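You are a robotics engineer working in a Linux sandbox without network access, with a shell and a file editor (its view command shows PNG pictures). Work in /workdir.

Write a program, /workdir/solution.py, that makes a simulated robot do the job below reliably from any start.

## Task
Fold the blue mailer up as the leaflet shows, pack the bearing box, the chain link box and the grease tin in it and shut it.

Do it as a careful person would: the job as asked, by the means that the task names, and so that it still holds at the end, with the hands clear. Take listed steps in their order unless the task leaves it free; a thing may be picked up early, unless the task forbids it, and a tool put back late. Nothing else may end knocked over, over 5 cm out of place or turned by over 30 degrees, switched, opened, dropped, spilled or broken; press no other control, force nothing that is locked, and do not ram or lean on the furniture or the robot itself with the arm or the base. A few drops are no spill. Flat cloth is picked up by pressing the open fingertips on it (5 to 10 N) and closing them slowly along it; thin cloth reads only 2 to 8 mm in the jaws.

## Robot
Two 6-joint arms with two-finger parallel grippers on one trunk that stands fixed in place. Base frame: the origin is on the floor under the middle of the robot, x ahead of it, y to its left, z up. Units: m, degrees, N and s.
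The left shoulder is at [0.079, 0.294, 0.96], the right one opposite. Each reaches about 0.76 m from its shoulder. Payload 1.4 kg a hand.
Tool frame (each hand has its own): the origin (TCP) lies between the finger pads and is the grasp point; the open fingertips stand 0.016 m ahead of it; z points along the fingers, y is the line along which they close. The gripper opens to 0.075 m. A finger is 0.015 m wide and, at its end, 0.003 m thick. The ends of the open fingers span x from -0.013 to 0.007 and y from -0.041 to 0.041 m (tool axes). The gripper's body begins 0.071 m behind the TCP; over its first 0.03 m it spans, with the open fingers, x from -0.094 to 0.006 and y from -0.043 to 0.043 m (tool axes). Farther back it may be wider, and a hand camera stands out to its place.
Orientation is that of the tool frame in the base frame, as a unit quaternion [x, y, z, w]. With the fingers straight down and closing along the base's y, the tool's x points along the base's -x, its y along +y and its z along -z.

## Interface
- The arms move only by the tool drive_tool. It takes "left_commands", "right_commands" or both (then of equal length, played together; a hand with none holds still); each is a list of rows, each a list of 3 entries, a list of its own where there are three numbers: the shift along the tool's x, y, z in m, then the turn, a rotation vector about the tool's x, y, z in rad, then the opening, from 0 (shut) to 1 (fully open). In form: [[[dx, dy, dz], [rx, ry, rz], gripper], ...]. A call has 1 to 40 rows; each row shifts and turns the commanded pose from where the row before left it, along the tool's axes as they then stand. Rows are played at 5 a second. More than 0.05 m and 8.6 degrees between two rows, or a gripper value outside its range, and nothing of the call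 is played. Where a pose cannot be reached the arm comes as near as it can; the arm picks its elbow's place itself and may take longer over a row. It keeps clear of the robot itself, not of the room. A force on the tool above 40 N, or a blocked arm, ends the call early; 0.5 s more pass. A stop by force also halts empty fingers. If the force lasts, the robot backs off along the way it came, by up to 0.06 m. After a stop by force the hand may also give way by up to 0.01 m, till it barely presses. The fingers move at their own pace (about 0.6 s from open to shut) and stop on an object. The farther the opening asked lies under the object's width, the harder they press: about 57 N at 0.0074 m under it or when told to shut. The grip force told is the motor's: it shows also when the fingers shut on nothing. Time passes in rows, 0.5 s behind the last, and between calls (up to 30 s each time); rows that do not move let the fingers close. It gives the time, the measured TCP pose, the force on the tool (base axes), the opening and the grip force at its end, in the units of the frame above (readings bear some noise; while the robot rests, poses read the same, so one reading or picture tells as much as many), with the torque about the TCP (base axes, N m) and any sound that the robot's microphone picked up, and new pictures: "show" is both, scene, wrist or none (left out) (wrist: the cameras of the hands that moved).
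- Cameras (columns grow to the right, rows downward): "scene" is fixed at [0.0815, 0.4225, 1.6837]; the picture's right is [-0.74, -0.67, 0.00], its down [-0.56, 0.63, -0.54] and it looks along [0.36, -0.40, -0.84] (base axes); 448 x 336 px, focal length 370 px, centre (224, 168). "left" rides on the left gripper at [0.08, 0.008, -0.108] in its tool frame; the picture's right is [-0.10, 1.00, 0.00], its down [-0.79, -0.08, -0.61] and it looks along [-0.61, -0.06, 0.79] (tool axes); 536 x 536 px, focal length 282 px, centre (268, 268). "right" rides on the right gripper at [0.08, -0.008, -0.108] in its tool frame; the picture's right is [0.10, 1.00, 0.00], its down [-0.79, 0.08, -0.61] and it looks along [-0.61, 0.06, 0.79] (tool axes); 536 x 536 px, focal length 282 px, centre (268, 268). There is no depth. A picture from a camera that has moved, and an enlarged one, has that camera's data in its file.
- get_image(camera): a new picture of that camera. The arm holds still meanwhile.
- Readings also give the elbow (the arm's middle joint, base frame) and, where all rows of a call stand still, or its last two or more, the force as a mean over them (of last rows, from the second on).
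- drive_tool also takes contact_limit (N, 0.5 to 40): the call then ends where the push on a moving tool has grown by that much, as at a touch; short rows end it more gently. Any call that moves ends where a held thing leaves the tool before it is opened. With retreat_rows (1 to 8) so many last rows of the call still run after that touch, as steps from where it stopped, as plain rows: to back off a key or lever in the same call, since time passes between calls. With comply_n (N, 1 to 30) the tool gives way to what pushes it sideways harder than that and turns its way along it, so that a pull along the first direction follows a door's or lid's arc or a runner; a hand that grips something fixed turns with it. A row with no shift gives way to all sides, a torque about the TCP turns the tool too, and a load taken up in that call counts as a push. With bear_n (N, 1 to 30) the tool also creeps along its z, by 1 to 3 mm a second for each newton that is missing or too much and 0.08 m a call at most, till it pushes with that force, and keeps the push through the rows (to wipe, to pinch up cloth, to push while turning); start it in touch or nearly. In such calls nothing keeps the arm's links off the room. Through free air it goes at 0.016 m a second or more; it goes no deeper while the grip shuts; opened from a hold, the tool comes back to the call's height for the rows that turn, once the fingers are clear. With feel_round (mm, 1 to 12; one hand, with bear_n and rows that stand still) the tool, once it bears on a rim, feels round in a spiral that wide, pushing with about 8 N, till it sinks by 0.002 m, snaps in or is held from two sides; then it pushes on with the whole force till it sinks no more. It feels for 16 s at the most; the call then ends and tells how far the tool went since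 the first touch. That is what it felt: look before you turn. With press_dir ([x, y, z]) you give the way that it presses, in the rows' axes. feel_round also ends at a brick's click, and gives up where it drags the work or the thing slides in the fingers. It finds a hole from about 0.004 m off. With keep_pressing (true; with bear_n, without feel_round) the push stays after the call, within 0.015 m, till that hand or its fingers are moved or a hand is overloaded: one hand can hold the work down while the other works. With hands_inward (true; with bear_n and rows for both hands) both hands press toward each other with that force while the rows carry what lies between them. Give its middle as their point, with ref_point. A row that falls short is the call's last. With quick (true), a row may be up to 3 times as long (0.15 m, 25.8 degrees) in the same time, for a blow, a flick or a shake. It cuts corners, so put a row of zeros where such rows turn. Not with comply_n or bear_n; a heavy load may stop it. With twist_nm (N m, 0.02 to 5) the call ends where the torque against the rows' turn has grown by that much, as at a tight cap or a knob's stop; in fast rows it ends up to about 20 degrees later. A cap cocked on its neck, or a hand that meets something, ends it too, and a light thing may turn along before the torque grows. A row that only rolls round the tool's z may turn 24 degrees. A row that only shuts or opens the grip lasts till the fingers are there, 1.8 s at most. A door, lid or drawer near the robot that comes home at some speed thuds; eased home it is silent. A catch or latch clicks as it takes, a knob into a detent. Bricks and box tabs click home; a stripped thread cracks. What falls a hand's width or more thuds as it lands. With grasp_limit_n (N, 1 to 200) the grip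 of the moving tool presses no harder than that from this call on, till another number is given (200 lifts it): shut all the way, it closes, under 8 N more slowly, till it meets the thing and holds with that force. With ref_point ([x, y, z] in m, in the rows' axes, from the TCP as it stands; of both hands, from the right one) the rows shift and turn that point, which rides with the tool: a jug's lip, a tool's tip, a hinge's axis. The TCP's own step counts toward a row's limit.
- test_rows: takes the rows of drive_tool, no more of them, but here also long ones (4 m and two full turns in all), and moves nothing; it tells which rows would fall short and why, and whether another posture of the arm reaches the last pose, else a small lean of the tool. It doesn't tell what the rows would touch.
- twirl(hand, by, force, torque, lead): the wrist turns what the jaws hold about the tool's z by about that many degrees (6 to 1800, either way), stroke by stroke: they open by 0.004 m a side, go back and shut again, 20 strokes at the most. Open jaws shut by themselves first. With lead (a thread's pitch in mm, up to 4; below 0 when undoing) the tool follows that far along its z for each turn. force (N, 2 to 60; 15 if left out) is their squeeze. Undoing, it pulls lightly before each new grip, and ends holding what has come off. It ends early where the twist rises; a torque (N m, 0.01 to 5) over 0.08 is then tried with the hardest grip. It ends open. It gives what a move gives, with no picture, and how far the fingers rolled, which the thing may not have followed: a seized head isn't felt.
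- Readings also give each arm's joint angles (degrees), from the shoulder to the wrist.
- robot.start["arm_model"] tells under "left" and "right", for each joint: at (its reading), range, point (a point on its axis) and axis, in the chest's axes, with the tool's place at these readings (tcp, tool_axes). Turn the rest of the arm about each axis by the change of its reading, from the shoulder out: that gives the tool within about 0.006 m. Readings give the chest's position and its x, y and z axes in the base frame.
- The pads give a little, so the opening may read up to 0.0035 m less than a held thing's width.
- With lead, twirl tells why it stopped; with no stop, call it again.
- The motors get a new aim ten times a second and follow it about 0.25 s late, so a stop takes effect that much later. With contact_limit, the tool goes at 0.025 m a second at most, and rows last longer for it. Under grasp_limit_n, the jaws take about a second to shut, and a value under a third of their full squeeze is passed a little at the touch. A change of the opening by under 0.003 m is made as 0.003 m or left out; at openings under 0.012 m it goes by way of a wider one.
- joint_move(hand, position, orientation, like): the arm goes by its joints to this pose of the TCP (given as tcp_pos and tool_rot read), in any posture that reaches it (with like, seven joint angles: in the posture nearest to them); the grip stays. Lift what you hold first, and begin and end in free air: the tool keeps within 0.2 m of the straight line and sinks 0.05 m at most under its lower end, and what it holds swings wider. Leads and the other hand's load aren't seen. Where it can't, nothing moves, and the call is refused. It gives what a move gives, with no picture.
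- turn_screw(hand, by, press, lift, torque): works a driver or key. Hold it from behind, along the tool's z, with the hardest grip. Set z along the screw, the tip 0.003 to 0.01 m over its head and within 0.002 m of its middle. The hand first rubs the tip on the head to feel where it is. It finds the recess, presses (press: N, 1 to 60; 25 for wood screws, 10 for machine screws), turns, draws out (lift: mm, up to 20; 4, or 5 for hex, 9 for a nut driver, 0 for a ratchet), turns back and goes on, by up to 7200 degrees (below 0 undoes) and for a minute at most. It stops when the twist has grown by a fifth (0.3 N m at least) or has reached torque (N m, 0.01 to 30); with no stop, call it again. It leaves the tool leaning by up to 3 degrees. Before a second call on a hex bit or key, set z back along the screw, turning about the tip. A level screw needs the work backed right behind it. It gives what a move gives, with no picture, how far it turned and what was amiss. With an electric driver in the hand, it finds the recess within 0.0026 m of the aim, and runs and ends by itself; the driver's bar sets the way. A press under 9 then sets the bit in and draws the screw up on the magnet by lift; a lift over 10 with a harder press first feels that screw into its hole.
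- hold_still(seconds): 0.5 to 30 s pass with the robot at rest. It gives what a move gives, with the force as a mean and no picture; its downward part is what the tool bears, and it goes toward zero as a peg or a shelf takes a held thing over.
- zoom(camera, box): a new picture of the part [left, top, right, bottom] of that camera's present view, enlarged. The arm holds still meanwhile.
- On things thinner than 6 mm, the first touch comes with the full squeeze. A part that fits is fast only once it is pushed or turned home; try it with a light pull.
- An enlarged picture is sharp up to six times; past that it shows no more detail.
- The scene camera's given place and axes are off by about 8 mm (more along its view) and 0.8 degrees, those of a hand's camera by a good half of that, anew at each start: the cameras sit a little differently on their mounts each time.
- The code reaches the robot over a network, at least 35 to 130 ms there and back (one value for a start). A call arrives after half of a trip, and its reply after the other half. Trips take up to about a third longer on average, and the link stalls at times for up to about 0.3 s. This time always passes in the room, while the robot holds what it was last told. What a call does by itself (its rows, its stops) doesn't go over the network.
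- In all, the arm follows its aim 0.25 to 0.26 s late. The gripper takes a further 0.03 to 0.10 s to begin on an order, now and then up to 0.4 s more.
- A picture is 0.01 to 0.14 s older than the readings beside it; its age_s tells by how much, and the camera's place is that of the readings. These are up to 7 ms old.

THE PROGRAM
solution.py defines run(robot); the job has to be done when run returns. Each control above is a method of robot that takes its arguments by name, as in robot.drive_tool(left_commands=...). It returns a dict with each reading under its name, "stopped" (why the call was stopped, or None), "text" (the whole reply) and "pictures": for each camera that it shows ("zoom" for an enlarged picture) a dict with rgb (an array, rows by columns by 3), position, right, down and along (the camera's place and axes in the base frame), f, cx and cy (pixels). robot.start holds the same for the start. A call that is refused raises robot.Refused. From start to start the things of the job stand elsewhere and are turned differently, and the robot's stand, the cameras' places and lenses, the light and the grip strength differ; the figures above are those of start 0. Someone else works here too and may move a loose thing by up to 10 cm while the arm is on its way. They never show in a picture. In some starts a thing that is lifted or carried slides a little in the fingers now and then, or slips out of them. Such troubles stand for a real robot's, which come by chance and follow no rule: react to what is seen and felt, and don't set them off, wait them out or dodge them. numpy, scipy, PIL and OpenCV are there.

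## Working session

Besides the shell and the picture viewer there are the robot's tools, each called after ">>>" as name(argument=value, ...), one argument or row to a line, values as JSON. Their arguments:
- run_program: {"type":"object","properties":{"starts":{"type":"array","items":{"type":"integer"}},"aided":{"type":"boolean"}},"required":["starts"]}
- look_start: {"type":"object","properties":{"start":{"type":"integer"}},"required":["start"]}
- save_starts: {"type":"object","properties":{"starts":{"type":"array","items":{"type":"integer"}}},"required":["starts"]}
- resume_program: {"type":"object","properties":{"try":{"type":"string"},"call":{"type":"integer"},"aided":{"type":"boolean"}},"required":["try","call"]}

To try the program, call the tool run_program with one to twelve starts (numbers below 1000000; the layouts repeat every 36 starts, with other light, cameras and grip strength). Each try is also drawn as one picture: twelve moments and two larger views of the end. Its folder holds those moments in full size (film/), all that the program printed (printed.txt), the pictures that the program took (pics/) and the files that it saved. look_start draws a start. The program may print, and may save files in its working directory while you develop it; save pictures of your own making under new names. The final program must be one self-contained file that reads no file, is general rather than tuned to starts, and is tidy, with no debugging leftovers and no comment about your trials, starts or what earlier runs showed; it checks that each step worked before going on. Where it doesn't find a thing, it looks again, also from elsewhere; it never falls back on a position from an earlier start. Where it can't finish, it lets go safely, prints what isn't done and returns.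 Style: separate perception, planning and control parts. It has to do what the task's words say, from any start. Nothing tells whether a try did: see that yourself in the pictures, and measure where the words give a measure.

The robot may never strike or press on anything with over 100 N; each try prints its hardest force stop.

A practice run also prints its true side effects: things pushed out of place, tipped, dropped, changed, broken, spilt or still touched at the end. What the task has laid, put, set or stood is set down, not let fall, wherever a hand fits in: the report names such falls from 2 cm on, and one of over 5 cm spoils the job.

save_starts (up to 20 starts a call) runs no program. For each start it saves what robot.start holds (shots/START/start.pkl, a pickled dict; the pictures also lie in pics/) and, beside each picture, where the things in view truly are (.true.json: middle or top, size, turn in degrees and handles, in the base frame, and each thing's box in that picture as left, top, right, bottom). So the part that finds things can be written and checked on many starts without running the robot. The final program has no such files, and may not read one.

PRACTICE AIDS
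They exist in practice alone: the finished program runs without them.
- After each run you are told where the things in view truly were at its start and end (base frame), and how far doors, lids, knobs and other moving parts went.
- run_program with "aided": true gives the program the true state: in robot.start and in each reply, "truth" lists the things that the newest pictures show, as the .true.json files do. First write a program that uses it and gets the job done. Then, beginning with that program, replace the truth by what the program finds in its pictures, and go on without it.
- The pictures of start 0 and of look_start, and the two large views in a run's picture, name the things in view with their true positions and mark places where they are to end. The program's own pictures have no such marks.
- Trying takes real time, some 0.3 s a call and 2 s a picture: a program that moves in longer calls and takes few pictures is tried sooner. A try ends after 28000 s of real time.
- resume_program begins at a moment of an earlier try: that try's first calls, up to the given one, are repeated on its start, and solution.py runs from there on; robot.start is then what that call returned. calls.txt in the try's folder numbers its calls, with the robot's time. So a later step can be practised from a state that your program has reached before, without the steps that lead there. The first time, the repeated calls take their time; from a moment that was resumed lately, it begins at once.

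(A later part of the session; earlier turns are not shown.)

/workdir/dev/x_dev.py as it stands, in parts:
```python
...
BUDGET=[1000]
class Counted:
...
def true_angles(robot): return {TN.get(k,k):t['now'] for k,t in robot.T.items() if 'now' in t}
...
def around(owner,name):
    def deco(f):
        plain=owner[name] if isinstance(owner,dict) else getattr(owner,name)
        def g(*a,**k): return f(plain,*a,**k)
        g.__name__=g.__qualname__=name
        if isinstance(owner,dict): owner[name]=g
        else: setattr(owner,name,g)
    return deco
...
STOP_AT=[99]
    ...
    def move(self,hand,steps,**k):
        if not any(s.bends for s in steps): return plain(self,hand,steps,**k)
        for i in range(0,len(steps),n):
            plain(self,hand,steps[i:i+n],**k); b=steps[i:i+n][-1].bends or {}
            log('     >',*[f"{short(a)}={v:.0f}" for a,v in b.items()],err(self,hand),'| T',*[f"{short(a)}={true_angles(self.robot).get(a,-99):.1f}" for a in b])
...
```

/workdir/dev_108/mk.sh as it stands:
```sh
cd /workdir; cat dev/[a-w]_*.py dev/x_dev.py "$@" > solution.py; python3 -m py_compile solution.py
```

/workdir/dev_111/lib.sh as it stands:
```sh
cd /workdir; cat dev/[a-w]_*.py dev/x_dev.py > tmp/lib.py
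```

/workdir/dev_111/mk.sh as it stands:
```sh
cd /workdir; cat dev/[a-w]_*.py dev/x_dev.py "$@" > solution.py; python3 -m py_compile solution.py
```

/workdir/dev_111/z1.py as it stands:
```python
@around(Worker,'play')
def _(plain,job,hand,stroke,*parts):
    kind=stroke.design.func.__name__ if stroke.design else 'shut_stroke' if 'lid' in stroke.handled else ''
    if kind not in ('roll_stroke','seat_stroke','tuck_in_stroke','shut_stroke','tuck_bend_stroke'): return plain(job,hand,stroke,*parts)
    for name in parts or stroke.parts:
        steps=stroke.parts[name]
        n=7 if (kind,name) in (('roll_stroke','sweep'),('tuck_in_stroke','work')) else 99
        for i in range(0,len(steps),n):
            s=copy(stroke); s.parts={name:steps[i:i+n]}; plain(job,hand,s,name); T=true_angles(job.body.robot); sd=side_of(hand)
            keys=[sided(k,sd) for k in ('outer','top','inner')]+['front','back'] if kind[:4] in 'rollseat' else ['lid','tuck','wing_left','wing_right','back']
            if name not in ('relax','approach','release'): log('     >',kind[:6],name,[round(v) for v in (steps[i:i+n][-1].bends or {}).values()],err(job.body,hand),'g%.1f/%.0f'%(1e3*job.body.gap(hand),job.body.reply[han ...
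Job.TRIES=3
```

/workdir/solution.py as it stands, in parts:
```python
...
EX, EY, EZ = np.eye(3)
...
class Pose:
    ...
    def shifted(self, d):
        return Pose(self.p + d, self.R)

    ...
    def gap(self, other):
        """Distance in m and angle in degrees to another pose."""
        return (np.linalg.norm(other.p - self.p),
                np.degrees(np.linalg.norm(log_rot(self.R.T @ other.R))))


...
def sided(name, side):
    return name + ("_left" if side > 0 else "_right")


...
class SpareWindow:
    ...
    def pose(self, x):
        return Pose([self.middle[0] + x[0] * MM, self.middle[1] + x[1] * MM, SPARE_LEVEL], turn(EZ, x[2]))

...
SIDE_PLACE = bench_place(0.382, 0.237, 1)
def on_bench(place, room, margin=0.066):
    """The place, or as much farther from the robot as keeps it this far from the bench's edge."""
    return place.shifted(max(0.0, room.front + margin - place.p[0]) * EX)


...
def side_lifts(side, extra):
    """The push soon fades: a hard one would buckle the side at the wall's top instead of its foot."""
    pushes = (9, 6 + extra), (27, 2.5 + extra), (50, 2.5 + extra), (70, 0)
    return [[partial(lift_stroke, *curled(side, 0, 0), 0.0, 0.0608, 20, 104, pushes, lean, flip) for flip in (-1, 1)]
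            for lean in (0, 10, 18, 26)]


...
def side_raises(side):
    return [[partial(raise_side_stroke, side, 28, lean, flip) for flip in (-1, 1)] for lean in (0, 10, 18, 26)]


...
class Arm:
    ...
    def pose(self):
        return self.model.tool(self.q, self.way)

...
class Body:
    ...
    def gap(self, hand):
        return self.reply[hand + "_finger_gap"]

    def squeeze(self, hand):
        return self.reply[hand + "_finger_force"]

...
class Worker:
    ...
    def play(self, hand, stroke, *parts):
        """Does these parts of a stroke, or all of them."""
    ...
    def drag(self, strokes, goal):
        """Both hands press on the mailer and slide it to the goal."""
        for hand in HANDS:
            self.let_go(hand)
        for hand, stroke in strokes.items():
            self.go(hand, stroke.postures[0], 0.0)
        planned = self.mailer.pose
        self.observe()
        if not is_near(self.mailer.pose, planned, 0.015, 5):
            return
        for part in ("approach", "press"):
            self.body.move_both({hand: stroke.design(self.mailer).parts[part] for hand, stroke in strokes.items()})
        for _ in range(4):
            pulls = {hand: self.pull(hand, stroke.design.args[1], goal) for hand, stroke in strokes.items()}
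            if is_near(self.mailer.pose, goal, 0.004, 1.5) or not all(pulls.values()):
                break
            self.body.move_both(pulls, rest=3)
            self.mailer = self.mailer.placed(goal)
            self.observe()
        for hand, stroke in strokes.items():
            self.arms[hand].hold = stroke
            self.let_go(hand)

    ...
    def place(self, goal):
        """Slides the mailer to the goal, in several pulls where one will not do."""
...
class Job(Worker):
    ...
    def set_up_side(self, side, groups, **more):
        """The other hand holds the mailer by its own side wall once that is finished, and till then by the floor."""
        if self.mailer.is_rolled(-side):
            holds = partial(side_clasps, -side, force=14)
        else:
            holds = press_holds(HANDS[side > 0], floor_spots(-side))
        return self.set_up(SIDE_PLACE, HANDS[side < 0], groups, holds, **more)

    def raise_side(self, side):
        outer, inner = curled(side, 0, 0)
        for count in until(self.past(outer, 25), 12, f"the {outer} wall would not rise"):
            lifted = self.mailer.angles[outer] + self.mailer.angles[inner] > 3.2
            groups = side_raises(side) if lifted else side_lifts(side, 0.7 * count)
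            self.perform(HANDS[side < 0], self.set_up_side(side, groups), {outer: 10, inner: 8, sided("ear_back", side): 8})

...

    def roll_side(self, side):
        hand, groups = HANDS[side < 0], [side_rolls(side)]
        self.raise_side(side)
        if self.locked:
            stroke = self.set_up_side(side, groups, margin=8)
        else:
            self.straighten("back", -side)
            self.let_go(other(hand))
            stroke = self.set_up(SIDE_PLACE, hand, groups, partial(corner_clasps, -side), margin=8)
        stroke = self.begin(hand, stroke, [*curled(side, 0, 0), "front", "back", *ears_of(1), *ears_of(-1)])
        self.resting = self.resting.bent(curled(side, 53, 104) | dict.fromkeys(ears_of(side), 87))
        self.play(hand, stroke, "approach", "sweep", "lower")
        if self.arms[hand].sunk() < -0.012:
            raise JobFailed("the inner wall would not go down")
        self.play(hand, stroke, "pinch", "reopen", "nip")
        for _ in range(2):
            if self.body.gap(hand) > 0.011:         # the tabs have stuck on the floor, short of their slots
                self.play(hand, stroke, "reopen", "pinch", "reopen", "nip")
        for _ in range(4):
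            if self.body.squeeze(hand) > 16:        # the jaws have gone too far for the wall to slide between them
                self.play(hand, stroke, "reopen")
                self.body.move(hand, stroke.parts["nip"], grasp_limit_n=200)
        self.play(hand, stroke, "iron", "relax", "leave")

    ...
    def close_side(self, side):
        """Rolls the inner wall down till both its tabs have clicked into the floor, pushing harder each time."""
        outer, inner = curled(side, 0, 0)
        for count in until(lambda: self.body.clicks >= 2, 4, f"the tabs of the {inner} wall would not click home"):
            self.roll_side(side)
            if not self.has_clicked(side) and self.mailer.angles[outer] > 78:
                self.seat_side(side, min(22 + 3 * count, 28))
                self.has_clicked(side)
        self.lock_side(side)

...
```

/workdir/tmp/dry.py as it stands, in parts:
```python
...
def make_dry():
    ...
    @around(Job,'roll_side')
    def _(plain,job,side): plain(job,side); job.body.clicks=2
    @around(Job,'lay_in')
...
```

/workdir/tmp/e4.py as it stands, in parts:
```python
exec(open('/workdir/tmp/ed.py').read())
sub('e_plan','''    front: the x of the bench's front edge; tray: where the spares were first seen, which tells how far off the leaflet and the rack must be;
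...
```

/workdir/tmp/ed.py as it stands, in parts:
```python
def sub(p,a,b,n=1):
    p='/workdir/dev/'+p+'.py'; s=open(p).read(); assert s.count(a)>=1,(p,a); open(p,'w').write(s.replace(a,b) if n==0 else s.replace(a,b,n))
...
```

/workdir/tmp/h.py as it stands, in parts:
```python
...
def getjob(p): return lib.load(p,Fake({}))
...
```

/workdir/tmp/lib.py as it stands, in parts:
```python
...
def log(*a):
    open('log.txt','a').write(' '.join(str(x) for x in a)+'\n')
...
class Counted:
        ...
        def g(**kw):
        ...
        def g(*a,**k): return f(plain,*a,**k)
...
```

View /workdir/tmp/f112.png

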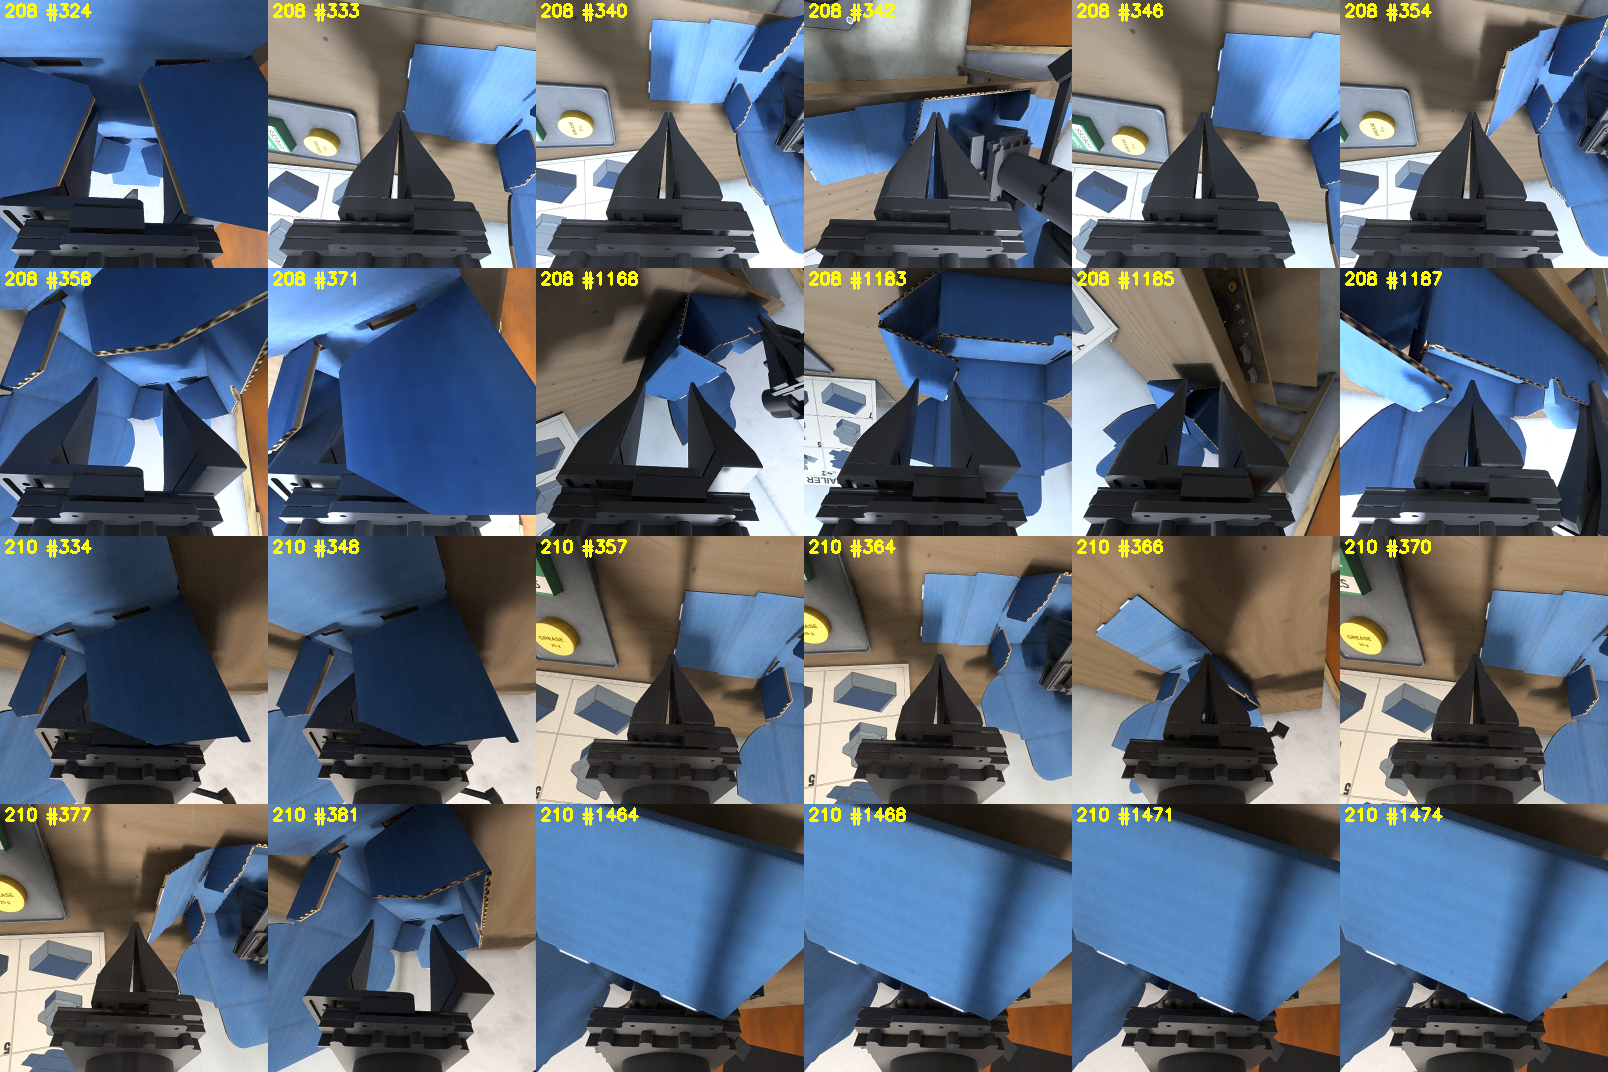

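```bash
cd /workdir; python3 - <<'EOF'
import re,glob,collections
rows=[]
for f in sorted(sum([glob.glob(f'runs/{r}_start*/log.txt') for r in ('097','101','107','108')],[])):
    t=open(f).read()
    if 'STAGE s09' not in t: continue
    a=t.index('STAGE s09'); b=t.find('STAGE s10'); b=b if b>0 else len(t)
    ps=[m.start()+a for m in re.finditer(r'> roll_s lower',t[a:b])]
    out=[]
    for i,p in enumerate(ps):
        M=re.findall(r'M=\[(\S+), (\S+), \S+\] (-?\d+)',t[:p])[-1]
        seg=t[p:ps[i+1] if i+1<len(ps) else b]
        pi=[int(x) for x in re.findall(r'roll_s pinch .*?g[89]\.\d/\d+ \| T \d+ (\d+)',seg)]
        out.append(f"{M[0][2:]},{M[1][2:]},{M[2]}:{pi[0] if pi else '-'}")
    print(f[5:-8].replace('_start','/'),' '.join(out))
EOF
grep -n "^def places_around" -A10 dev/e_*.py; grep -n "^def seat_stroke" -A26 dev/e_strokes.py; grep -n "^def drag_spots" -A10 dev/e_strokes.py
python3 - <<'EOF'
for s,lo,hi in ((208,371,450),(210,381,470)):
    c=[l.split() for l in open(f'/workdir/runs/112_start{s}/calls.txt')]
    print(s,' '.join((f"{float(b[1])-float(a[1]):.0f}" if b[3]=='drive_tool' else b[3][0]) for a,b in zip(c[lo:hi+60],c[lo+1:hi+61])))
EOF
```

```text
097/72 4,241,-2:- 4,241,-2:-
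097/73 382,247,0:-
097/75 391,24,-2:- 391,24,-2:- 392,243,1:-
097/76 389,235,-4:-
097/77 382,237,-2:-
097/79 378,238,-2:-
097/80 379,237,-5:-
097/81 376,238,-4:- 378,242,-1:-
097/82 378,239,-2:- 379,241,0:-
097/83 386,238,-3:- 391,242,1:-
097/84 375,239,-3:- 376,243,0:- 377,244,2:-
097/86 374,238,-4:- 375,241,0:-
101/101 366,238,-4:- 369,24,-2:-
101/89 386,242,-2:- 386,248,0:- 391,251,3:- 396,254,5:- 396,254,5:- 4,257,8:- 404,261,10:-
101/90 374,238,-4:- 376,241,-2:-
101/91 388,239,-3:-
101/93 384,24,-2:- 384,242,0:- 383,243,2:-
101/94 382,241,-3:- 386,245,1:- 386,245,1:- 387,245,3:- 389,247,6:- 389,247,8:- 393,249,10:-
101/95 39,233,-4:- 396,236,-3:-
101/96 389,238,-3:-
101/97 379,242,-2:- 377,243,0:-
101/98 379,238,-4:- 38,242,0:-
101/99 379,24,-2:- 385,243,1:-
107/101 38,245,2:70 383,246,4:68
107/109 392,25,3:70
107/111 401,245,2:68
107/112 406,239,3:74
107/115 392,243,1:68 396,245,4:- 396,245,4:69 396,248,8:68 396,249,10:71 396,251,12:74
107/118 394,245,2:71
107/120 388,245,2:-
107/124 396,244,1:70 398,247,3:- 397,248,5:68 397,248,5:68 397,249,8:- 399,251,10:73
107/131 401,238,1:69
107/134 391,243,2:72
107/88 393,242,2:71
107/89 397,247,2:71
108/120 388,244,2:70 388,244,2:68
108/144 408,245,2:71
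108/146 407,243,1:71
108/149 4,242,2:70
108/150 399,242,2:69
108/152 389,245,2:67 388,246,4:- 388,248,6:73
108/153 386,24,2:68 39,243,5:69 391,244,7:69
108/155 4,243,2:71
108/157 402,237,2:71 403,239,4:67
108/158 39,246,1:70 391,248,3:70
108/159 404,243,2:71
108/162 387,245,2:71
dev/e_strokes.py:27:def places_around(place):
dev/e_strokes.py-28-    changes = [(0, 0, 0), (1, 0, 0), (-1, 0, 0), (0, 1, 0), (0, -1, 0), (0, 0, 1), (0, 0, -1), *product((1, -1), repeat=3)]
dev/e_strokes.py-29-    return [Pose(place.p + [0.015 * x, 0.015 * y, 0], turn(EZ, 7 * yaw) @ place.R) for x, y, yaw in changes]
dev/e_strokes.py-30-
dev/e_strokes.py-31-
dev/e_strokes.py-32-def at(R, point, tool_point=TIP):
dev/e_strokes.py-33-    """The tool pose that has this point of the tool at that place."""
dev/e_strokes.py-34-    return Pose(np.asarray(point) - R @ tool_point, R)
dev/e_strokes.py-35-
dev/e_strokes.py-36-
dev/e_strokes.py-37-def leaning(hand, point, lean, swing=0.0, roll=0.0):
513:def seat_stroke(side, force, along, lean, tilt, flip, mailer):
514-    """The shut fingertips press on the top of the rolled side wall, which sends its tabs home."""
515-    wall = Swing(mailer, sided("outer", side), side * along)
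516-    R, corner = pusher(-wall.out, lean, tilt, flip)
517-    top = at(R, wall.point(90, 0.0645, 0.004), corner * [1, -tilt / 20, 1])
518-    return Stroke(
519-        handled=side_panels(side),
520-        approach=[Step(top.shifted(0.025 * EZ), gap=0.0), Step(top.shifted(0.008 * EZ))],
521-        work=[Step(top, speed=0.02)] + [Step(top, force=-k * force * EZ) for k in (0.2, 0.4, 0.6, 0.8, 1, 1, 1)],
522-        leave=[Step(top, force=-force / 2 * EZ), Step(top), Step(top.shifted(0.025 * EZ))])
523-
524-
525-def slide_steps(pose, start, goal):
526-    """The steps of a hand that holds the mailer and slides it from start to goal."""
527-    return [Step(start.toward(goal, k) @ start.inverse() @ pose, force=-2 * EZ) for k in np.linspace(0, 1, 6)[1:]]
528-
529-
530-def clasp_stroke(name, along, lean, flip, mailer, force, push=None, goal=None):
531-    """The jaws take the front wall or a finished side wall and keep it upright,
532-    to bear a push or to slide the mailer to a goal."""
533-    wall, (upright, ahead) = Swing(mailer, name, along), (UPRIGHT, 0) if name == "front" else (90, 0.0033)
534-    R, corner = pusher(-wall.out, lean, 90 - upright, flip)
535-    above, astride, pose = (at(R, wall.point(angle, radius, ahead), corner * [1, 0, 1]) for angle, radius in (
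536-        (mailer.angles[name], 0.081), (mailer.angles[name], 0.04), (upright, 0.036)))
537-    parts = {"approach": [Step(above, gap=0.032), Step(astride)],
538-             "press": [Step(pose, gap=0.0, bends={name: upright})] * 9 + [Step(pose, force=-force * k * EZ) for k in (0.5, 1)]}
539-    if push is not None:
117:def drag_spots(side, mailer):
118-    """Flat parts of the mailer, in mm, on which the hand of this side may press to slide it."""
119-    if any(mailer.angles[name] > 10 for name in curled(side, 0, 0)):
120-        return floor_spots(side)[::-1]
121-    if mailer.angles["back"] < 20:
122-        return [(x, y * side) for x, y in ((20, 125), (0, 125), (40, 125), (0, 70))]
123-    return [(x, y * side) for x, y in ((0, 185), (20, 185), (38, 185), (30, 150))]
124-
125-
126-def press_stroke(hand, spot, attitude, mailer, force, gap=0.0, push=None, goal=None):
127-    """The fingertips press on a flat part of the mailer, to bear a push or to drag it to a goal."""
208 4 2 2 3 g g 11 2 g 2 1 1 2 2 g 3 4 3 2 3 g g 4 5 5 g 3 1 3 4 g 3 1 1 4 3 4 2 3 2 3 2 3 4 1 5 g g 4 g 12 g 3 1 1 2 4 5 g 3 4 3 2 3 g g 6 g 2 3 3 5 g 2 1 1 4 3 4 2 3 2 3 4 1 5 g g 6 g 15 g 2 1 2 4 5 g 3 4 3 2 3 g g 6 g 2 4 g 3 4 2 2 3 g g 7 g 3 3 3 5 g 2 1 1 4 3 4 2 4 1 2 3 2 3 4 2
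210 g g 4 5 5 g 3 4 4 g 2 1 1 4 3 4 2 3 2 3 2 3 2 3 2 3 4 1 5 g g 3 g 5 2 g 2 3 4 g 2 1 1 3 3 4 2 4 4 1 5 g g 4 g 13 j 2 g 3 1 2 4 5 g 3 4 3 2 3 g g 6 g 4 g 3 3 3 4 g 2 1 1 4 3 4 2 4 2 3 2 4 4 1 5 g g 5 g 5 4 j j 4 6 g g 20 g 35 g 34 g 2 1 2 4 g 3 4 3 2 3 g g 5 5 5 g 2 3 4 g 3 1 1 4 3 4 2 3 2 4 2 3 4 1 5
```

```bash
cd /workdir; cp -r dev dev_112; cat > tmp/e5.py <<'EOF'
exec(open('/workdir/tmp/ed.py').read())
sub('g_job','''        for _ in range(4):
            if self.body.squeeze(hand) > 16:        # the jaws have gone too far for the wall to slide between them
                self.play(hand, stroke, "reopen")
                self.body.move(hand, stroke.parts["nip"], grasp_limit_n=200)
''','''        for limit in (200, 12) * 2 * insist:
            if self.body.clicks < 2:                # each nip lets the wall sink a little more
                self.nip_again(hand, stroke, limit)
        for limit in (200, 12) * 2:
            if self.body.squeeze(hand) > 16:        # too hard for the wall to slide between the jaws
                self.nip_again(hand, stroke, limit)
''')
sub('g_job','''    def roll_side(self, side):
''','''    def nip_again(self, hand, stroke, limit):
        self.play(hand, stroke, "reopen")
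        self.body.move(hand, stroke.parts["nip"], grasp_limit_n=limit)

    def roll_side(self, side, insist):
''')
sub('g_job','self.roll_side(side)\n','self.roll_side(side, insist=count > 0)\n')
sub('g_job','''            groups = side_raises(side) if lifted''','''            if count == 3 and side < 0 and not lifted:      # the tray may leave no room for the fingers beside the edge
                self.place(on_bench(SIDE_PLACE, self.bench).shifted(0.024 * EY))
            groups = side_raises(side) if lifted''')
EOF
python3 tmp/e5.py; sed -i 's/def _(plain,job,side): plain(job,side); job.body.clicks=2/def _(plain,job,side,**k): plain(job,side,**k); job.body.clicks=2/' tmp/dry.py
cat > dev/z2.py <<'EOF'
STOP_AT[0]=10; BUDGET[0]=900
def dump(*a,**k): pass
@around(Job,'nip_again')
def _(plain,job,hand,stroke,limit):
    plain(job,hand,stroke,limit); T=true_angles(job.body.robot)
    log('  X',limit,'g%.1f/%.0f'%(1e3*job.body.gap(hand),job.body.squeeze(hand)),'c%d'%job.body.clicks,'T',*['%.1f'%T.get(sided(k,-1),-99) for k in ('outer','top','inner')])
@around(Body,'_call')
def _(plain,body,*a,**k):
    if body.robot.t>1290: log('CAP'); raise SystemExit
    return plain(body,*a,**k)
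part_run=run
def run(robot):
    part_run(robot); raise RuntimeError('test build: stops after the right side wall on purpose')
EOF
sh dev/lib.sh; grep -n "^def log" -A3 dev/x_dev.py | cut -c1-160; grep -n "self.t\b" dev/x_dev.py | cut -c1-140 | head -3; cd tmp; cat > t8.py <<'EOF'
from dry import *
make_dry()
for name in sys.argv[1:]:
    job=getjob(name+'/s08'); out=[]; lib.log=lambda *a:out.append(' '.join(map(str,a))); t=time.time()
    try:
        job.set_up_side(-1,side_lifts(-1,0)); job.place(on_bench(SIDE_PLACE,job.bench).shifted(0.024*EY)); job.raise_side(-1); y=job.mailer.pose.p[1]; job.roll_side(-1,insist=True) if 0 else None; res='ok y%.3f'%y
    except JobFailed as e: res=str(e)
    print(name,res,'%.0fs'%(time.time()-t),[o[:22] for o in out if o.startswith('drag')],flush=True)
EOF
timeout 40 python3 t8.py 101_start97 108_start152 108_start158; cd ..; sh dev/mk.sh dev/z1.py dev/z2.py; python3 -c "import ast;ast.parse(open('solution.py').read())"
```

```text
6:def log(*a):
7-    open('log.txt','a').write(' '.join(str(x) for x in a)+'\n')
8-BUDGET=[1000]
9-class Counted:
101_start97 ok y0.258 2s ['drag [0.382 0.261] 1 p']
108_start152 ok y0.259 2s ['drag [0.382 0.261] 1 p']
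108_start158 ok y0.263 2s ['drag [0.382 0.261] 1 p']
```

```bash
cd /workdir; sed -n 9,24p dev/x_dev.py | cut -c1-170; grep -n "^def around" -A6 dev/x_dev.py | cut -c1-140; cat dev/[a-w]_*.py > sol_next.py; python3 -c "import solution; print('imports')"; rm -f log.txt
```

```text
class Counted:
    def __init__(s,robot,n=0): s._r=robot; s.n=n; s.start=robot.start; s.Refused=robot.Refused; s.T={}; s.t=0; s._up(robot.start); s.A=true_angles(s); s.M=None; s.S={}
    def _up(s,r):
        s.t=r.get('time_s',s.t)
        if r.get('truth'): s.T=s.T|{t['name'].replace('blue mailer ',''):t for t in r['truth']}
    def __getattr__(s,k):
        if k.startswith('_'): raise AttributeError(k)
        f=getattr(s._r,k)
        def g(**kw):
            s.made=s.__dict__.get('made',0)+1
            if s.made>BUDGET[0]: log('BUDGET'); raise SystemExit
            try: r=f(**kw)
            except s.Refused as e: log('   REFUSED',k,str(e)[:200]); raise
            finally: s.n+=1
            s._up(r)
            A=true_angles(s); ch=[f"{short(n)}={v:.0f}" for n,v in sorted(A.items()) if abs(v-s.A.get(n,v))>2.5]
68:def around(owner,name):
69-    def deco(f):
70-        plain=owner[name] if isinstance(owner,dict) else getattr(owner,name)
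71-        def g(*a,**k): return f(plain,*a,**k)
72-        g.__name__=g.__qualname__=name
73-        if isinstance(owner,dict): owner[name]=g
74-        else: setattr(owner,name,g)
imports
```

>>> run_program(
  starts=[205,208,210,212,213],
  aided=true,
)

```text
start 205: the program crashed; ended at 1298 s after 524 calls; force stops 0; side effects: none; picture: runs/113_start205/film.png
truly, at the start (base frame, m): blue mailer middle [0.427, 0.276, 0.741], turned -52.0 degrees; bearing box middle [0.356, -0.165, 0.752], turned 155.0 degrees; blue mailer inside top [0.431, 0.278, 0.743], turned -52.0 degrees; chain link box middle [0.392, -0.101, 0.752], turned 148.0 degrees; grease tin middle [0.428, -0.038, 0.753], turned 151.0 degrees; blue mailer front wall middle [0.358, 0.222, 0.741], turned to 0.0 degrees (shut 90.0, open 0.0); blue mailer right front ear middle [0.429, 0.132, 0.741], turned to -0.0 degrees (shut 90.0, open 0.0); blue mailer left front ear middle [0.289, 0.314, 0.741], turned to -0.0 degrees (shut 90.0, open 0.0); blue mailer right outer wall middle [0.504, 0.177, 0.741], turned to -0.0 degrees (shut 90.0, open 0.0); blue mailer left outer wall middle [0.351, 0.375, 0.741], turned to -0.0 degrees (shut 90.0, open 0.0); blue mailer right wall top middle [0.525, 0.149, 0.741], turned to 0.0 degrees (shut 90.0, open 0.0); blue mailer left wall top middle [0.33, 0.403, 0.741], turned to 0.0 degrees (shut 90.0, open 0.0); blue mailer back wall middle [0.497, 0.33, 0.741], turned to -0.0 degrees (shut 90.0, open 0.0); blue mailer right inner wall middle [0.546, 0.122, 0.741], turned to 0.0 degrees (shut 90.0, open 0.0); blue mailer left inner wall middle [0.309, 0.43, 0.741], turned to 0.0 degrees (shut 90.0, open 0.0); blue mailer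 right back ear middle [0.566, 0.238, 0.741], turned to 0.0 degrees (shut 90.0, open 0.0)
truly, at the end (base frame, m): blue mailer middle [0.394, 0.266, 0.741], turned -86.0 degrees; bearing box middle [0.353, -0.188, 0.752], turned 155.0 degrees; blue mailer inside top [0.398, 0.267, 0.743], turned -86.0 degrees; chain link box middle [0.389, -0.124, 0.752], turned 148.0 degrees; grease tin middle [0.425, -0.06, 0.753], turned 151.0 degrees; blue mailer right front ear middle [0.367, 0.175, 0.773], turned to 89.5 degrees (shut 90.0, open 0.0); blue mailer right wall top middle [0.4, 0.176, 0.806], turned to 69.6 degrees (shut 90.0, open 0.0); blue mailer right outer wall middle [0.4, 0.173, 0.773], turned to 89.7 degrees (shut 90.0, open 0.0); blue mailer right inner wall middle [0.4, 0.181, 0.776], turned to 107.2 degrees (shut 90.0, open 0.0); blue mailer front wall middle [0.336, 0.263, 0.773], turned to 86.7 degrees (shut 90.0, open 0.0); blue mailer right lid wing middle [0.468, 0.166, 0.859], turned to -2.1 degrees (shut 90.0, open 0.0); blue mailer left inner wall middle [0.384, 0.436, 0.808], turned to 1.2 degrees (shut 90.0, open 0.0); blue mailer lid middle [0.461, 0.271, 0.859], turned to -0.8 degrees (shut 90.0, open 0.0); blue mailer left lid wing middle [0.454, 0.376, 0.859], turned to 0.0 degrees (shut 90.0, open 0.0); blue mailer tuck flap middle [0.468, 0.271, 0.941], turned to -0.0 degrees (shut 90.0, open 0.0); blue mailer left wall top middle [0.386, 0.41, 0.784], turned to 1.1 degrees (shut 90.0, open 0.0)
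truly, parts that move: blue mailer front wall turns from 90 (shut) to 0 (open) degrees: 0 at the start, 0 to 151.7 on the way, 86.7 at the end; blue mailer right front ear turns from 90 (shut) to 0 (open) degrees: -0 at the start, -36.5 to 172 on the way, 89.5 at the end; blue mailer left front ear turns from 90 (shut) to 0 (open) degrees: -0 at the start, -39.4 to 166 on the way, 88.8 at the end; blue mailer right outer wall turns from 90 (shut) to 0 (open) degrees: -0 at the start, -5 to 90.6 on the way, 89.7 at the end; blue mailer left outer wall turns from 90 (shut) to 0 (open) degrees: -0 at the start, -0 to 87.8 on the way, 40.1 at the end; blue mailer right wall top turns from 90 (shut) to 0 (open) degrees: 0 at the start, -0.3 to 94.3 on the way, 69.6 at the end; blue mailer left wall top turns from 90 (shut) to 0 (open) degrees: 0 at the start, -0.1 to 14.2 on the way, 1.1 at the end; blue mailer back wall turns from 90 (shut) to 0 (open) degrees: -0 at the start, -0 to 88.2 on the way, 85.7 at the end
Traceback (most recent call last):
  File "solution.py", line 3123, in run
    part_run(robot); raise RuntimeError('test build: stops after the right side wall on purpose')
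                     ^^^^^^^^^^^^^^^^^^^^^^^^^^^^^^^^^^^^^^^^^^^^^^^^^^^^^^^^^^^^^^^^^^^^^^^^^^^^
RuntimeError: test build: stops after the right side wall on purpose

start 208: the program crashed; ended at 1184 s after 437 calls; force stops 0; side effects: spares mailer front is still touched; picture: runs/113_start208/film.png
truly, at the start (base frame, m): blue mailer middle [0.485, 0.222, 0.741], turned -107.0 degrees; bearing box middle [0.487, -0.245, 0.752], turned -178.0 degrees; blue mailer inside top [0.489, 0.221, 0.743], turned -107.0 degrees; chain link box middle [0.49, -0.171, 0.752], turned 175.0 degrees; grease tin middle [0.493, -0.099, 0.753], turned 178.0 degrees; blue mailer right front ear middle [0.368, 0.139, 0.741], turned to -0.0 degrees (shut 90.0, open 0.0); blue mailer front wall middle [0.401, 0.248, 0.741], turned to 0.0 degrees (shut 90.0, open 0.0); blue mailer right outer wall middle [0.447, 0.103, 0.741], turned to -0.0 degrees (shut 90.0, open 0.0); blue mailer right wall top middle [0.437, 0.07, 0.741], turned to 0.0 degrees (shut 90.0, open 0.0); blue mailer right inner wall middle [0.427, 0.037, 0.741], turned to 0.0 degrees (shut 90.0, open 0.0); blue mailer left front ear middle [0.437, 0.358, 0.741], turned to -0.0 degrees (shut 90.0, open 0.0); blue mailer right back ear middle [0.533, 0.086, 0.741], turned to 0.0 degrees (shut 90.0, open 0.0); blue mailer back wall middle [0.569, 0.196, 0.741], turned to -0.0 degrees (shut 90.0, open 0.0); blue mailer left outer wall middle [0.522, 0.341, 0.741], turned to -0.0 degrees (shut 90.0, open 0.0); blue mailer left wall top middle [0.533, 0.375, 0.741], turned to 0.0 degrees (shut 90.0, open 0.0); spares tray middle [0.49, -0.171, 0.745], turned 178.0 degrees
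truly, at the end (base frame, m): blue mailer middle [0.406, 0.266, 0.742], turned -86.0 degrees; bearing box middle [0.487, -0.245, 0.752], turned -178.0 degrees; blue mailer inside top [0.41, 0.266, 0.743], turned -86.0 degrees; chain link box middle [0.49, -0.171, 0.752], turned 175.0 degrees; grease tin middle [0.493, -0.099, 0.753], turned 178.0 degrees; blue mailer right wall top middle [0.412, 0.176, 0.805], turned to 79.5 degrees (shut 90.0, open 0.0); blue mailer left front ear middle [0.367, 0.353, 0.773], turned to 91.2 degrees (shut 90.0, open 0.0); blue mailer right inner wall middle [0.412, 0.18, 0.775], turned to 99.8 degrees (shut 90.0, open 0.0); blue mailer front wall middle [0.348, 0.262, 0.773], turned to 87.6 degrees (shut 90.0, open 0.0); blue mailer right outer wall middle [0.412, 0.173, 0.773], turned to 89.6 degrees (shut 90.0, open 0.0); blue mailer right front ear middle [0.379, 0.174, 0.773], turned to 89.5 degrees (shut 90.0, open 0.0); blue mailer right lid wing middle [0.474, 0.165, 0.86], turned to 0.4 degrees (shut 90.0, open 0.0); blue mailer right back ear middle [0.444, 0.178, 0.773], turned to 89.5 degrees (shut 90.0, open 0.0); blue mailer left outer wall middle [0.397, 0.384, 0.761], turned to 36.9 degrees (shut 90.0, open 0.0); blue mailer left back ear middle [0.432, 0.36, 0.773], turned to 85.4 degrees (shut 90.0, open 0.0); blue mailer left wall top middle [0.396, 0.412, 0.782], turned to 6.5 degrees (shut 90.0, open 0.0)
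truly, parts that move: blue mailer right front ear turns from 90 (shut) to 0 (open) degrees: -0 at the start, -37.9 to 166.8 on the way, 89.5 at the end; blue mailer front wall turns from 90 (shut) to 0 (open) degrees: 0 at the start, 0 to 152.2 on the way, 87.6 at the end; blue mailer right outer wall turns from 90 (shut) to 0 (open) degrees: -0 at the start, -3.3 to 90.4 on the way, 89.6 at the end; blue mailer right wall top turns from 90 (shut) to 0 (open) degrees: 0 at the start, -0.6 to 93.5 on the way, 79.5 at the end; blue mailer right inner wall turns from 90 (shut) to 0 (open) degrees: 0 at the start, -0.6 to 112.8 on the way, 99.8 at the end; blue mailer left front ear turns from 90 (shut) to 0 (open) degrees: -0 at the start, -40.8 to 170.4 on the way, 91.2 at the end; blue mailer right back ear turns from 90 (shut) to 0 (open) degrees: 0 at the start, -34 to 165.7 on the way, 89.5 at the end; blue mailer back wall turns from 90 (shut) to 0 (open) degrees: -0 at the start, -0 to 149.6 on the way, 87.9 at the end
Traceback (most recent call last):
  File "solution.py", line 3123, in run
    part_run(robot); raise RuntimeError('test build: stops after the right side wall on purpose')
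                     ^^^^^^^^^^^^^^^^^^^^^^^^^^^^^^^^^^^^^^^^^^^^^^^^^^^^^^^^^^^^^^^^^^^^^^^^^^^^
RuntimeError: test build: stops after the right side wall on purpose

start 210: the program crashed; ended at 1040 s after 373 calls; force stops 0; side effects: spares mailer front is still touched; picture: runs/113_start210/film.png
truly, at the start (base frame, m): blue mailer middle [0.404, 0.174, 0.741], turned -94.0 degrees; bearing box middle [0.264, -0.139, 0.752], turned 96.0 degrees; blue mailer inside top [0.408, 0.174, 0.743], turned -94.0 degrees; chain link box middle [0.338, -0.137, 0.752], turned 89.0 degrees; grease tin middle [0.41, -0.135, 0.753], turned 92.0 degrees; spares tray middle [0.338, -0.137, 0.745], turned 92.0 degrees; blue mailer right inner wall middle [0.392, -0.019, 0.741], turned to 0.0 degrees (shut 90.0, open 0.0); blue mailer front wall middle [0.316, 0.18, 0.741], turned to 0.0 degrees (shut 90.0, open 0.0); blue mailer right front ear middle [0.31, 0.065, 0.741], turned to -0.0 degrees (shut 90.0, open 0.0); blue mailer right wall top middle [0.394, 0.015, 0.741], turned to 0.0 degrees (shut 90.0, open 0.0); blue mailer right outer wall middle [0.396, 0.05, 0.741], turned to -0.0 degrees (shut 90.0, open 0.0); blue mailer left front ear middle [0.324, 0.294, 0.741], turned to -0.0 degrees (shut 90.0, open 0.0); blue mailer left outer wall middle [0.411, 0.299, 0.741], turned to -0.0 degrees (shut 90.0, open 0.0); mailer leaflet middle [0.591, -0.22, 0.873], turned -90.0 degrees; blue mailer back wall middle [0.492, 0.169, 0.741], turned to -0.0 degrees (shut 90.0, open 0.0); blue mailer right back ear middle [0.483, 0.054, 0.741], turned to 0.0 degrees (shut 90.0, open 0.0)
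truly, at the end (base frame, m): blue mailer middle [0.404, 0.243, 0.742], turned -88.0 degrees; bearing box middle [0.264, -0.139, 0.752], turned 96.0 degrees; chain link box middle [0.338, -0.137, 0.752], turned 89.0 degrees; grease tin middle [0.41, -0.135, 0.753], turned 92.0 degrees; blue mailer right wall top middle [0.407, 0.153, 0.805], turned to 80.5 degrees (shut 90.0, open 0.0); blue mailer left front ear middle [0.368, 0.331, 0.773], turned to 90.8 degrees (shut 90.0, open 0.0); blue mailer right front ear middle [0.374, 0.152, 0.773], turned to 89.5 degrees (shut 90.0, open 0.0); blue mailer right inner wall middle [0.407, 0.156, 0.775], turned to 98.7 degrees (shut 90.0, open 0.0); blue mailer right outer wall middle [0.407, 0.149, 0.773], turned to 89.6 degrees (shut 90.0, open 0.0); blue mailer front wall middle [0.346, 0.241, 0.773], turned to 87.5 degrees (shut 90.0, open 0.0); blue mailer right back ear middle [0.44, 0.154, 0.773], turned to 89.5 degrees (shut 90.0, open 0.0); blue mailer left outer wall middle [0.399, 0.361, 0.761], turned to 37.6 degrees (shut 90.0, open 0.0); blue mailer right lid wing middle [0.469, 0.14, 0.86], turned to 0.0 degrees (shut 90.0, open 0.0); blue mailer left back ear middle [0.433, 0.335, 0.773], turned to 87.2 degrees (shut 90.0, open 0.0); blue mailer left wall top middle [0.398, 0.388, 0.782], turned to 7.4 degrees (shut 90.0, open 0.0); blue mailer left inner wall middle [0.398, 0.412, 0.807], turned to 1.2 degrees (shut 90.0, open 0.0)
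truly, parts that move: blue mailer right inner wall turns from 90 (shut) to 0 (open) degrees: 0 at the start, -1 to 111.3 on the way, 98.7 at the end; blue mailer front wall turns from 90 (shut) to 0 (open) degrees: 0 at the start, 0 to 150.3 on the way, 87.5 at the end; blue mailer right front ear turns from 90 (shut) to 0 (open) degrees: -0 at the start, -31.7 to 167.1 on the way, 89.5 at the end; blue mailer right wall top turns from 90 (shut) to 0 (open) degrees: 0 at the start, -0.9 to 93.8 on the way, 80.5 at the end; blue mailer right outer wall turns from 90 (shut) to 0 (open) degrees: -0 at the start, -2.5 to 90.4 on the way, 89.6 at the end; blue mailer left front ear turns from 90 (shut) to 0 (open) degrees: -0 at the start, -34.7 to 169 on the way, 90.8 at the end; blue mailer left outer wall turns from 90 (shut) to 0 (open) degrees: -0 at the start, -0 to 82.6 on the way, 37.6 at the end; blue mailer back wall turns from 90 (shut) to 0 (open) degrees: -0 at the start, -0 to 87.2 on the way, 84.9 at the end
Traceback (most recent call last):
  File "solution.py", line 3123, in run
    part_run(robot); raise RuntimeError('test build: stops after the right side wall on purpose')
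                     ^^^^^^^^^^^^^^^^^^^^^^^^^^^^^^^^^^^^^^^^^^^^^^^^^^^^^^^^^^^^^^^^^^^^^^^^^^^^
RuntimeError: test build: stops after the right side wall on purpose

start 212: the program crashed; ended at 1174 s after 451 calls; force stops 0; side effects: spares mailer front is still touched; picture: runs/113_start212/film.png
truly, at the start (base frame, m): blue mailer middle [0.458, 0.088, 0.741], turned -103.0 degrees; bearing box middle [0.499, -0.345, 0.752], turned 179.0 degrees; blue mailer inside top [0.462, 0.087, 0.743], turned -103.0 degrees; chain link box middle [0.505, -0.271, 0.752], turned 172.0 degrees; grease tin middle [0.511, -0.2, 0.753], turned 175.0 degrees; blue mailer front wall middle [0.373, 0.107, 0.741], turned to 0.0 degrees (shut 90.0, open 0.0); blue mailer right front ear middle [0.348, -0.005, 0.741], turned to -0.0 degrees (shut 90.0, open 0.0); blue mailer left front ear middle [0.399, 0.219, 0.741], turned to -0.0 degrees (shut 90.0, open 0.0); blue mailer right outer wall middle [0.431, -0.034, 0.741], turned to -0.0 degrees (shut 90.0, open 0.0); blue mailer right wall top middle [0.423, -0.068, 0.741], turned to 0.0 degrees (shut 90.0, open 0.0); blue mailer right inner wall middle [0.416, -0.101, 0.741], turned to 0.0 degrees (shut 90.0, open 0.0); blue mailer left outer wall middle [0.486, 0.21, 0.741], turned to -0.0 degrees (shut 90.0, open 0.0); blue mailer back wall middle [0.544, 0.069, 0.741], turned to -0.0 degrees (shut 90.0, open 0.0); blue mailer right back ear middle [0.517, -0.043, 0.741], turned to 0.0 degrees (shut 90.0, open 0.0); blue mailer left wall top middle [0.493, 0.244, 0.741], turned to 0.0 degrees (shut 90.0, open 0.0); blue mailer left inner wall middle [0.501, 0.277, 0.741], turned to 0.0 degrees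 (shut 90.0, open 0.0)
truly, at the end (base frame, m): blue mailer middle [0.398, 0.262, 0.742], turned -88.0 degrees; bearing box middle [0.499, -0.345, 0.752], turned 179.0 degrees; chain link box middle [0.505, -0.271, 0.752], turned 172.0 degrees; grease tin middle [0.511, -0.2, 0.753], turned 175.0 degrees; blue mailer right wall top middle [0.401, 0.172, 0.805], turned to 80.0 degrees (shut 90.0, open 0.0); blue mailer left front ear middle [0.362, 0.35, 0.773], turned to 91.1 degrees (shut 90.0, open 0.0); blue mailer right inner wall middle [0.401, 0.175, 0.775], turned to 99.2 degrees (shut 90.0, open 0.0); blue mailer right front ear middle [0.368, 0.17, 0.773], turned to 89.5 degrees (shut 90.0, open 0.0); blue mailer right outer wall middle [0.401, 0.168, 0.773], turned to 89.6 degrees (shut 90.0, open 0.0); blue mailer front wall middle [0.34, 0.26, 0.773], turned to 87.0 degrees (shut 90.0, open 0.0); blue mailer right back ear middle [0.434, 0.173, 0.773], turned to 89.5 degrees (shut 90.0, open 0.0); blue mailer right lid wing middle [0.464, 0.159, 0.86], turned to -0.0 degrees (shut 90.0, open 0.0); blue mailer left outer wall middle [0.394, 0.381, 0.76], turned to 35.2 degrees (shut 90.0, open 0.0); blue mailer left back ear middle [0.427, 0.354, 0.773], turned to 86.1 degrees (shut 90.0, open 0.0); blue mailer left wall top middle [0.392, 0.409, 0.78], turned to 11.1 degrees (shut 90.0, open 0.0); blue mailer left inner wall middle [0.392, 0.432, 0.806], turned to 1.2 degrees (shut 90.0, open 0.0)
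truly, parts that move: blue mailer front wall turns from 90 (shut) to 0 (open) degrees: 0 at the start, 0 to 150.1 on the way, 87 at the end; blue mailer right front ear turns from 90 (shut) to 0 (open) degrees: -0 at the start, -31.2 to 172 on the way, 89.5 at the end; blue mailer left front ear turns from 90 (shut) to 0 (open) degrees: -0 at the start, -34.3 to 169.9 on the way, 91.1 at the end; blue mailer right outer wall turns from 90 (shut) to 0 (open) degrees: -0 at the start, -2.8 to 90.6 on the way, 89.6 at the end; blue mailer right wall top turns from 90 (shut) to 0 (open) degrees: 0 at the start, -0.3 to 94 on the way, 80 at the end; blue mailer right inner wall turns from 90 (shut) to 0 (open) degrees: 0 at the start, -0.1 to 110.7 on the way, 99.2 at the end; blue mailer left outer wall turns from 90 (shut) to 0 (open) degrees: -0 at the start, -0 to 78.5 on the way, 35.2 at the end; blue mailer back wall turns from 90 (shut) to 0 (open) degrees: -0 at the start, -0 to 149.6 on the way, 87.6 at the end
Traceback (most recent call last):
  File "solution.py", line 3123, in run
    part_run(robot); raise RuntimeError('test build: stops after the right side wall on purpose')
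                     ^^^^^^^^^^^^^^^^^^^^^^^^^^^^^^^^^^^^^^^^^^^^^^^^^^^^^^^^^^^^^^^^^^^^^^^^^^^^
RuntimeError: test build: stops after the right side wall on purpose

start 213: the program crashed; ended at 928 s after 337 calls; force stops 0; side effects: spares mailer front is still touched; picture: runs/113_start213/film.png
truly, at the start (base frame, m): blue mailer middle [0.35, 0.132, 0.741], turned -83.0 degrees; bearing box middle [0.459, -0.293, 0.752], turned -104.0 degrees; blue mailer inside top [0.354, 0.133, 0.743], turned -83.0 degrees; chain link box middle [0.389, -0.27, 0.752], turned -111.0 degrees; grease tin middle [0.32, -0.248, 0.753], turned -108.0 degrees; spares tray middle [0.389, -0.27, 0.745], turned -108.0 degrees; blue mailer right inner wall middle [0.372, -0.06, 0.741], turned to 0.0 degrees (shut 90.0, open 0.0); blue mailer front wall middle [0.263, 0.122, 0.741], turned to 0.0 degrees (shut 90.0, open 0.0); blue mailer right front ear middle [0.277, 0.008, 0.741], turned to -0.0 degrees (shut 90.0, open 0.0); blue mailer right wall top middle [0.368, -0.026, 0.741], turned to 0.0 degrees (shut 90.0, open 0.0); blue mailer right outer wall middle [0.364, 0.008, 0.741], turned to -0.0 degrees (shut 90.0, open 0.0); blue mailer left front ear middle [0.251, 0.237, 0.741], turned to -0.0 degrees (shut 90.0, open 0.0); blue mailer back wall middle [0.437, 0.142, 0.741], turned to -0.0 degrees (shut 90.0, open 0.0); blue mailer right back ear middle [0.449, 0.028, 0.741], turned to 0.0 degrees (shut 90.0, open 0.0); blue mailer left outer wall middle [0.335, 0.257, 0.741], turned to -0.0 degrees (shut 90.0, open 0.0); mailer leaflet middle [0.641, -0.32, 0.873], turned -90.0 degrees
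truly, at the end (base frame, m): blue mailer middle [0.402, 0.244, 0.742], turned -87.0 degrees; bearing box middle [0.459, -0.293, 0.752], turned -104.0 degrees; blue mailer inside top [0.406, 0.244, 0.743], turned -87.0 degrees; chain link box middle [0.389, -0.27, 0.752], turned -111.0 degrees; grease tin middle [0.32, -0.248, 0.753], turned -108.0 degrees; blue mailer left front ear middle [0.365, 0.332, 0.773], turned to 88.9 degrees (shut 90.0, open 0.0); blue mailer right wall top middle [0.407, 0.154, 0.805], turned to 80.0 degrees (shut 90.0, open 0.0); blue mailer right inner wall middle [0.407, 0.158, 0.775], turned to 99.2 degrees (shut 90.0, open 0.0); blue mailer right front ear middle [0.374, 0.152, 0.773], turned to 89.5 degrees (shut 90.0, open 0.0); blue mailer right outer wall middle [0.407, 0.151, 0.773], turned to 89.6 degrees (shut 90.0, open 0.0); blue mailer front wall middle [0.344, 0.241, 0.773], turned to 87.9 degrees (shut 90.0, open 0.0); blue mailer left outer wall middle [0.396, 0.363, 0.76], turned to 34.8 degrees (shut 90.0, open 0.0); blue mailer right lid wing middle [0.469, 0.142, 0.86], turned to -0.2 degrees (shut 90.0, open 0.0); blue mailer right back ear middle [0.439, 0.156, 0.773], turned to 89.5 degrees (shut 90.0, open 0.0); blue mailer left back ear middle [0.43, 0.337, 0.773], turned to 86.3 degrees (shut 90.0, open 0.0); blue mailer left wall top middle [0.394, 0.391, 0.78], turned to 13.9 degrees (shut 90.0, open 0.0)
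truly, parts that move: blue mailer right inner wall turns from 90 (shut) to 0 (open) degrees: 0 at the start, -0.7 to 112 on the way, 99.2 at the end; blue mailer front wall turns from 90 (shut) to 0 (open) degrees: 0 at the start, 0 to 150.5 on the way, 87.9 at the end; blue mailer right front ear turns from 90 (shut) to 0 (open) degrees: -0 at the start, -32.6 to 172 on the way, 89.5 at the end; blue mailer right wall top turns from 90 (shut) to 0 (open) degrees: 0 at the start, -0.6 to 97.1 on the way, 80 at the end; blue mailer right outer wall turns from 90 (shut) to 0 (open) degrees: -0 at the start, -4.6 to 90.5 on the way, 89.6 at the end; blue mailer left front ear turns from 90 (shut) to 0 (open) degrees: -0 at the start, -35.7 to 166.4 on the way, 88.9 at the end; blue mailer back wall turns from 90 (shut) to 0 (open) degrees: -0 at the start, -0 to 86.1 on the way, 84.9 at the end; blue mailer right back ear turns from 90 (shut) to 0 (open) degrees: 0 at the start, -35.2 to 169 on the way, 89.5 at the end
Traceback (most recent call last):
  File "solution.py", line 3123, in run
    part_run(robot); raise RuntimeError('test build: stops after the right side wall on purpose')
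                     ^^^^^^^^^^^^^^^^^^^^^^^^^^^^^^^^^^^^^^^^^^^^^^^^^^^^^^^^^^^^^^^^^^^^^^^^^^^^
RuntimeError: test build: stops after the right side wall on purpose
```

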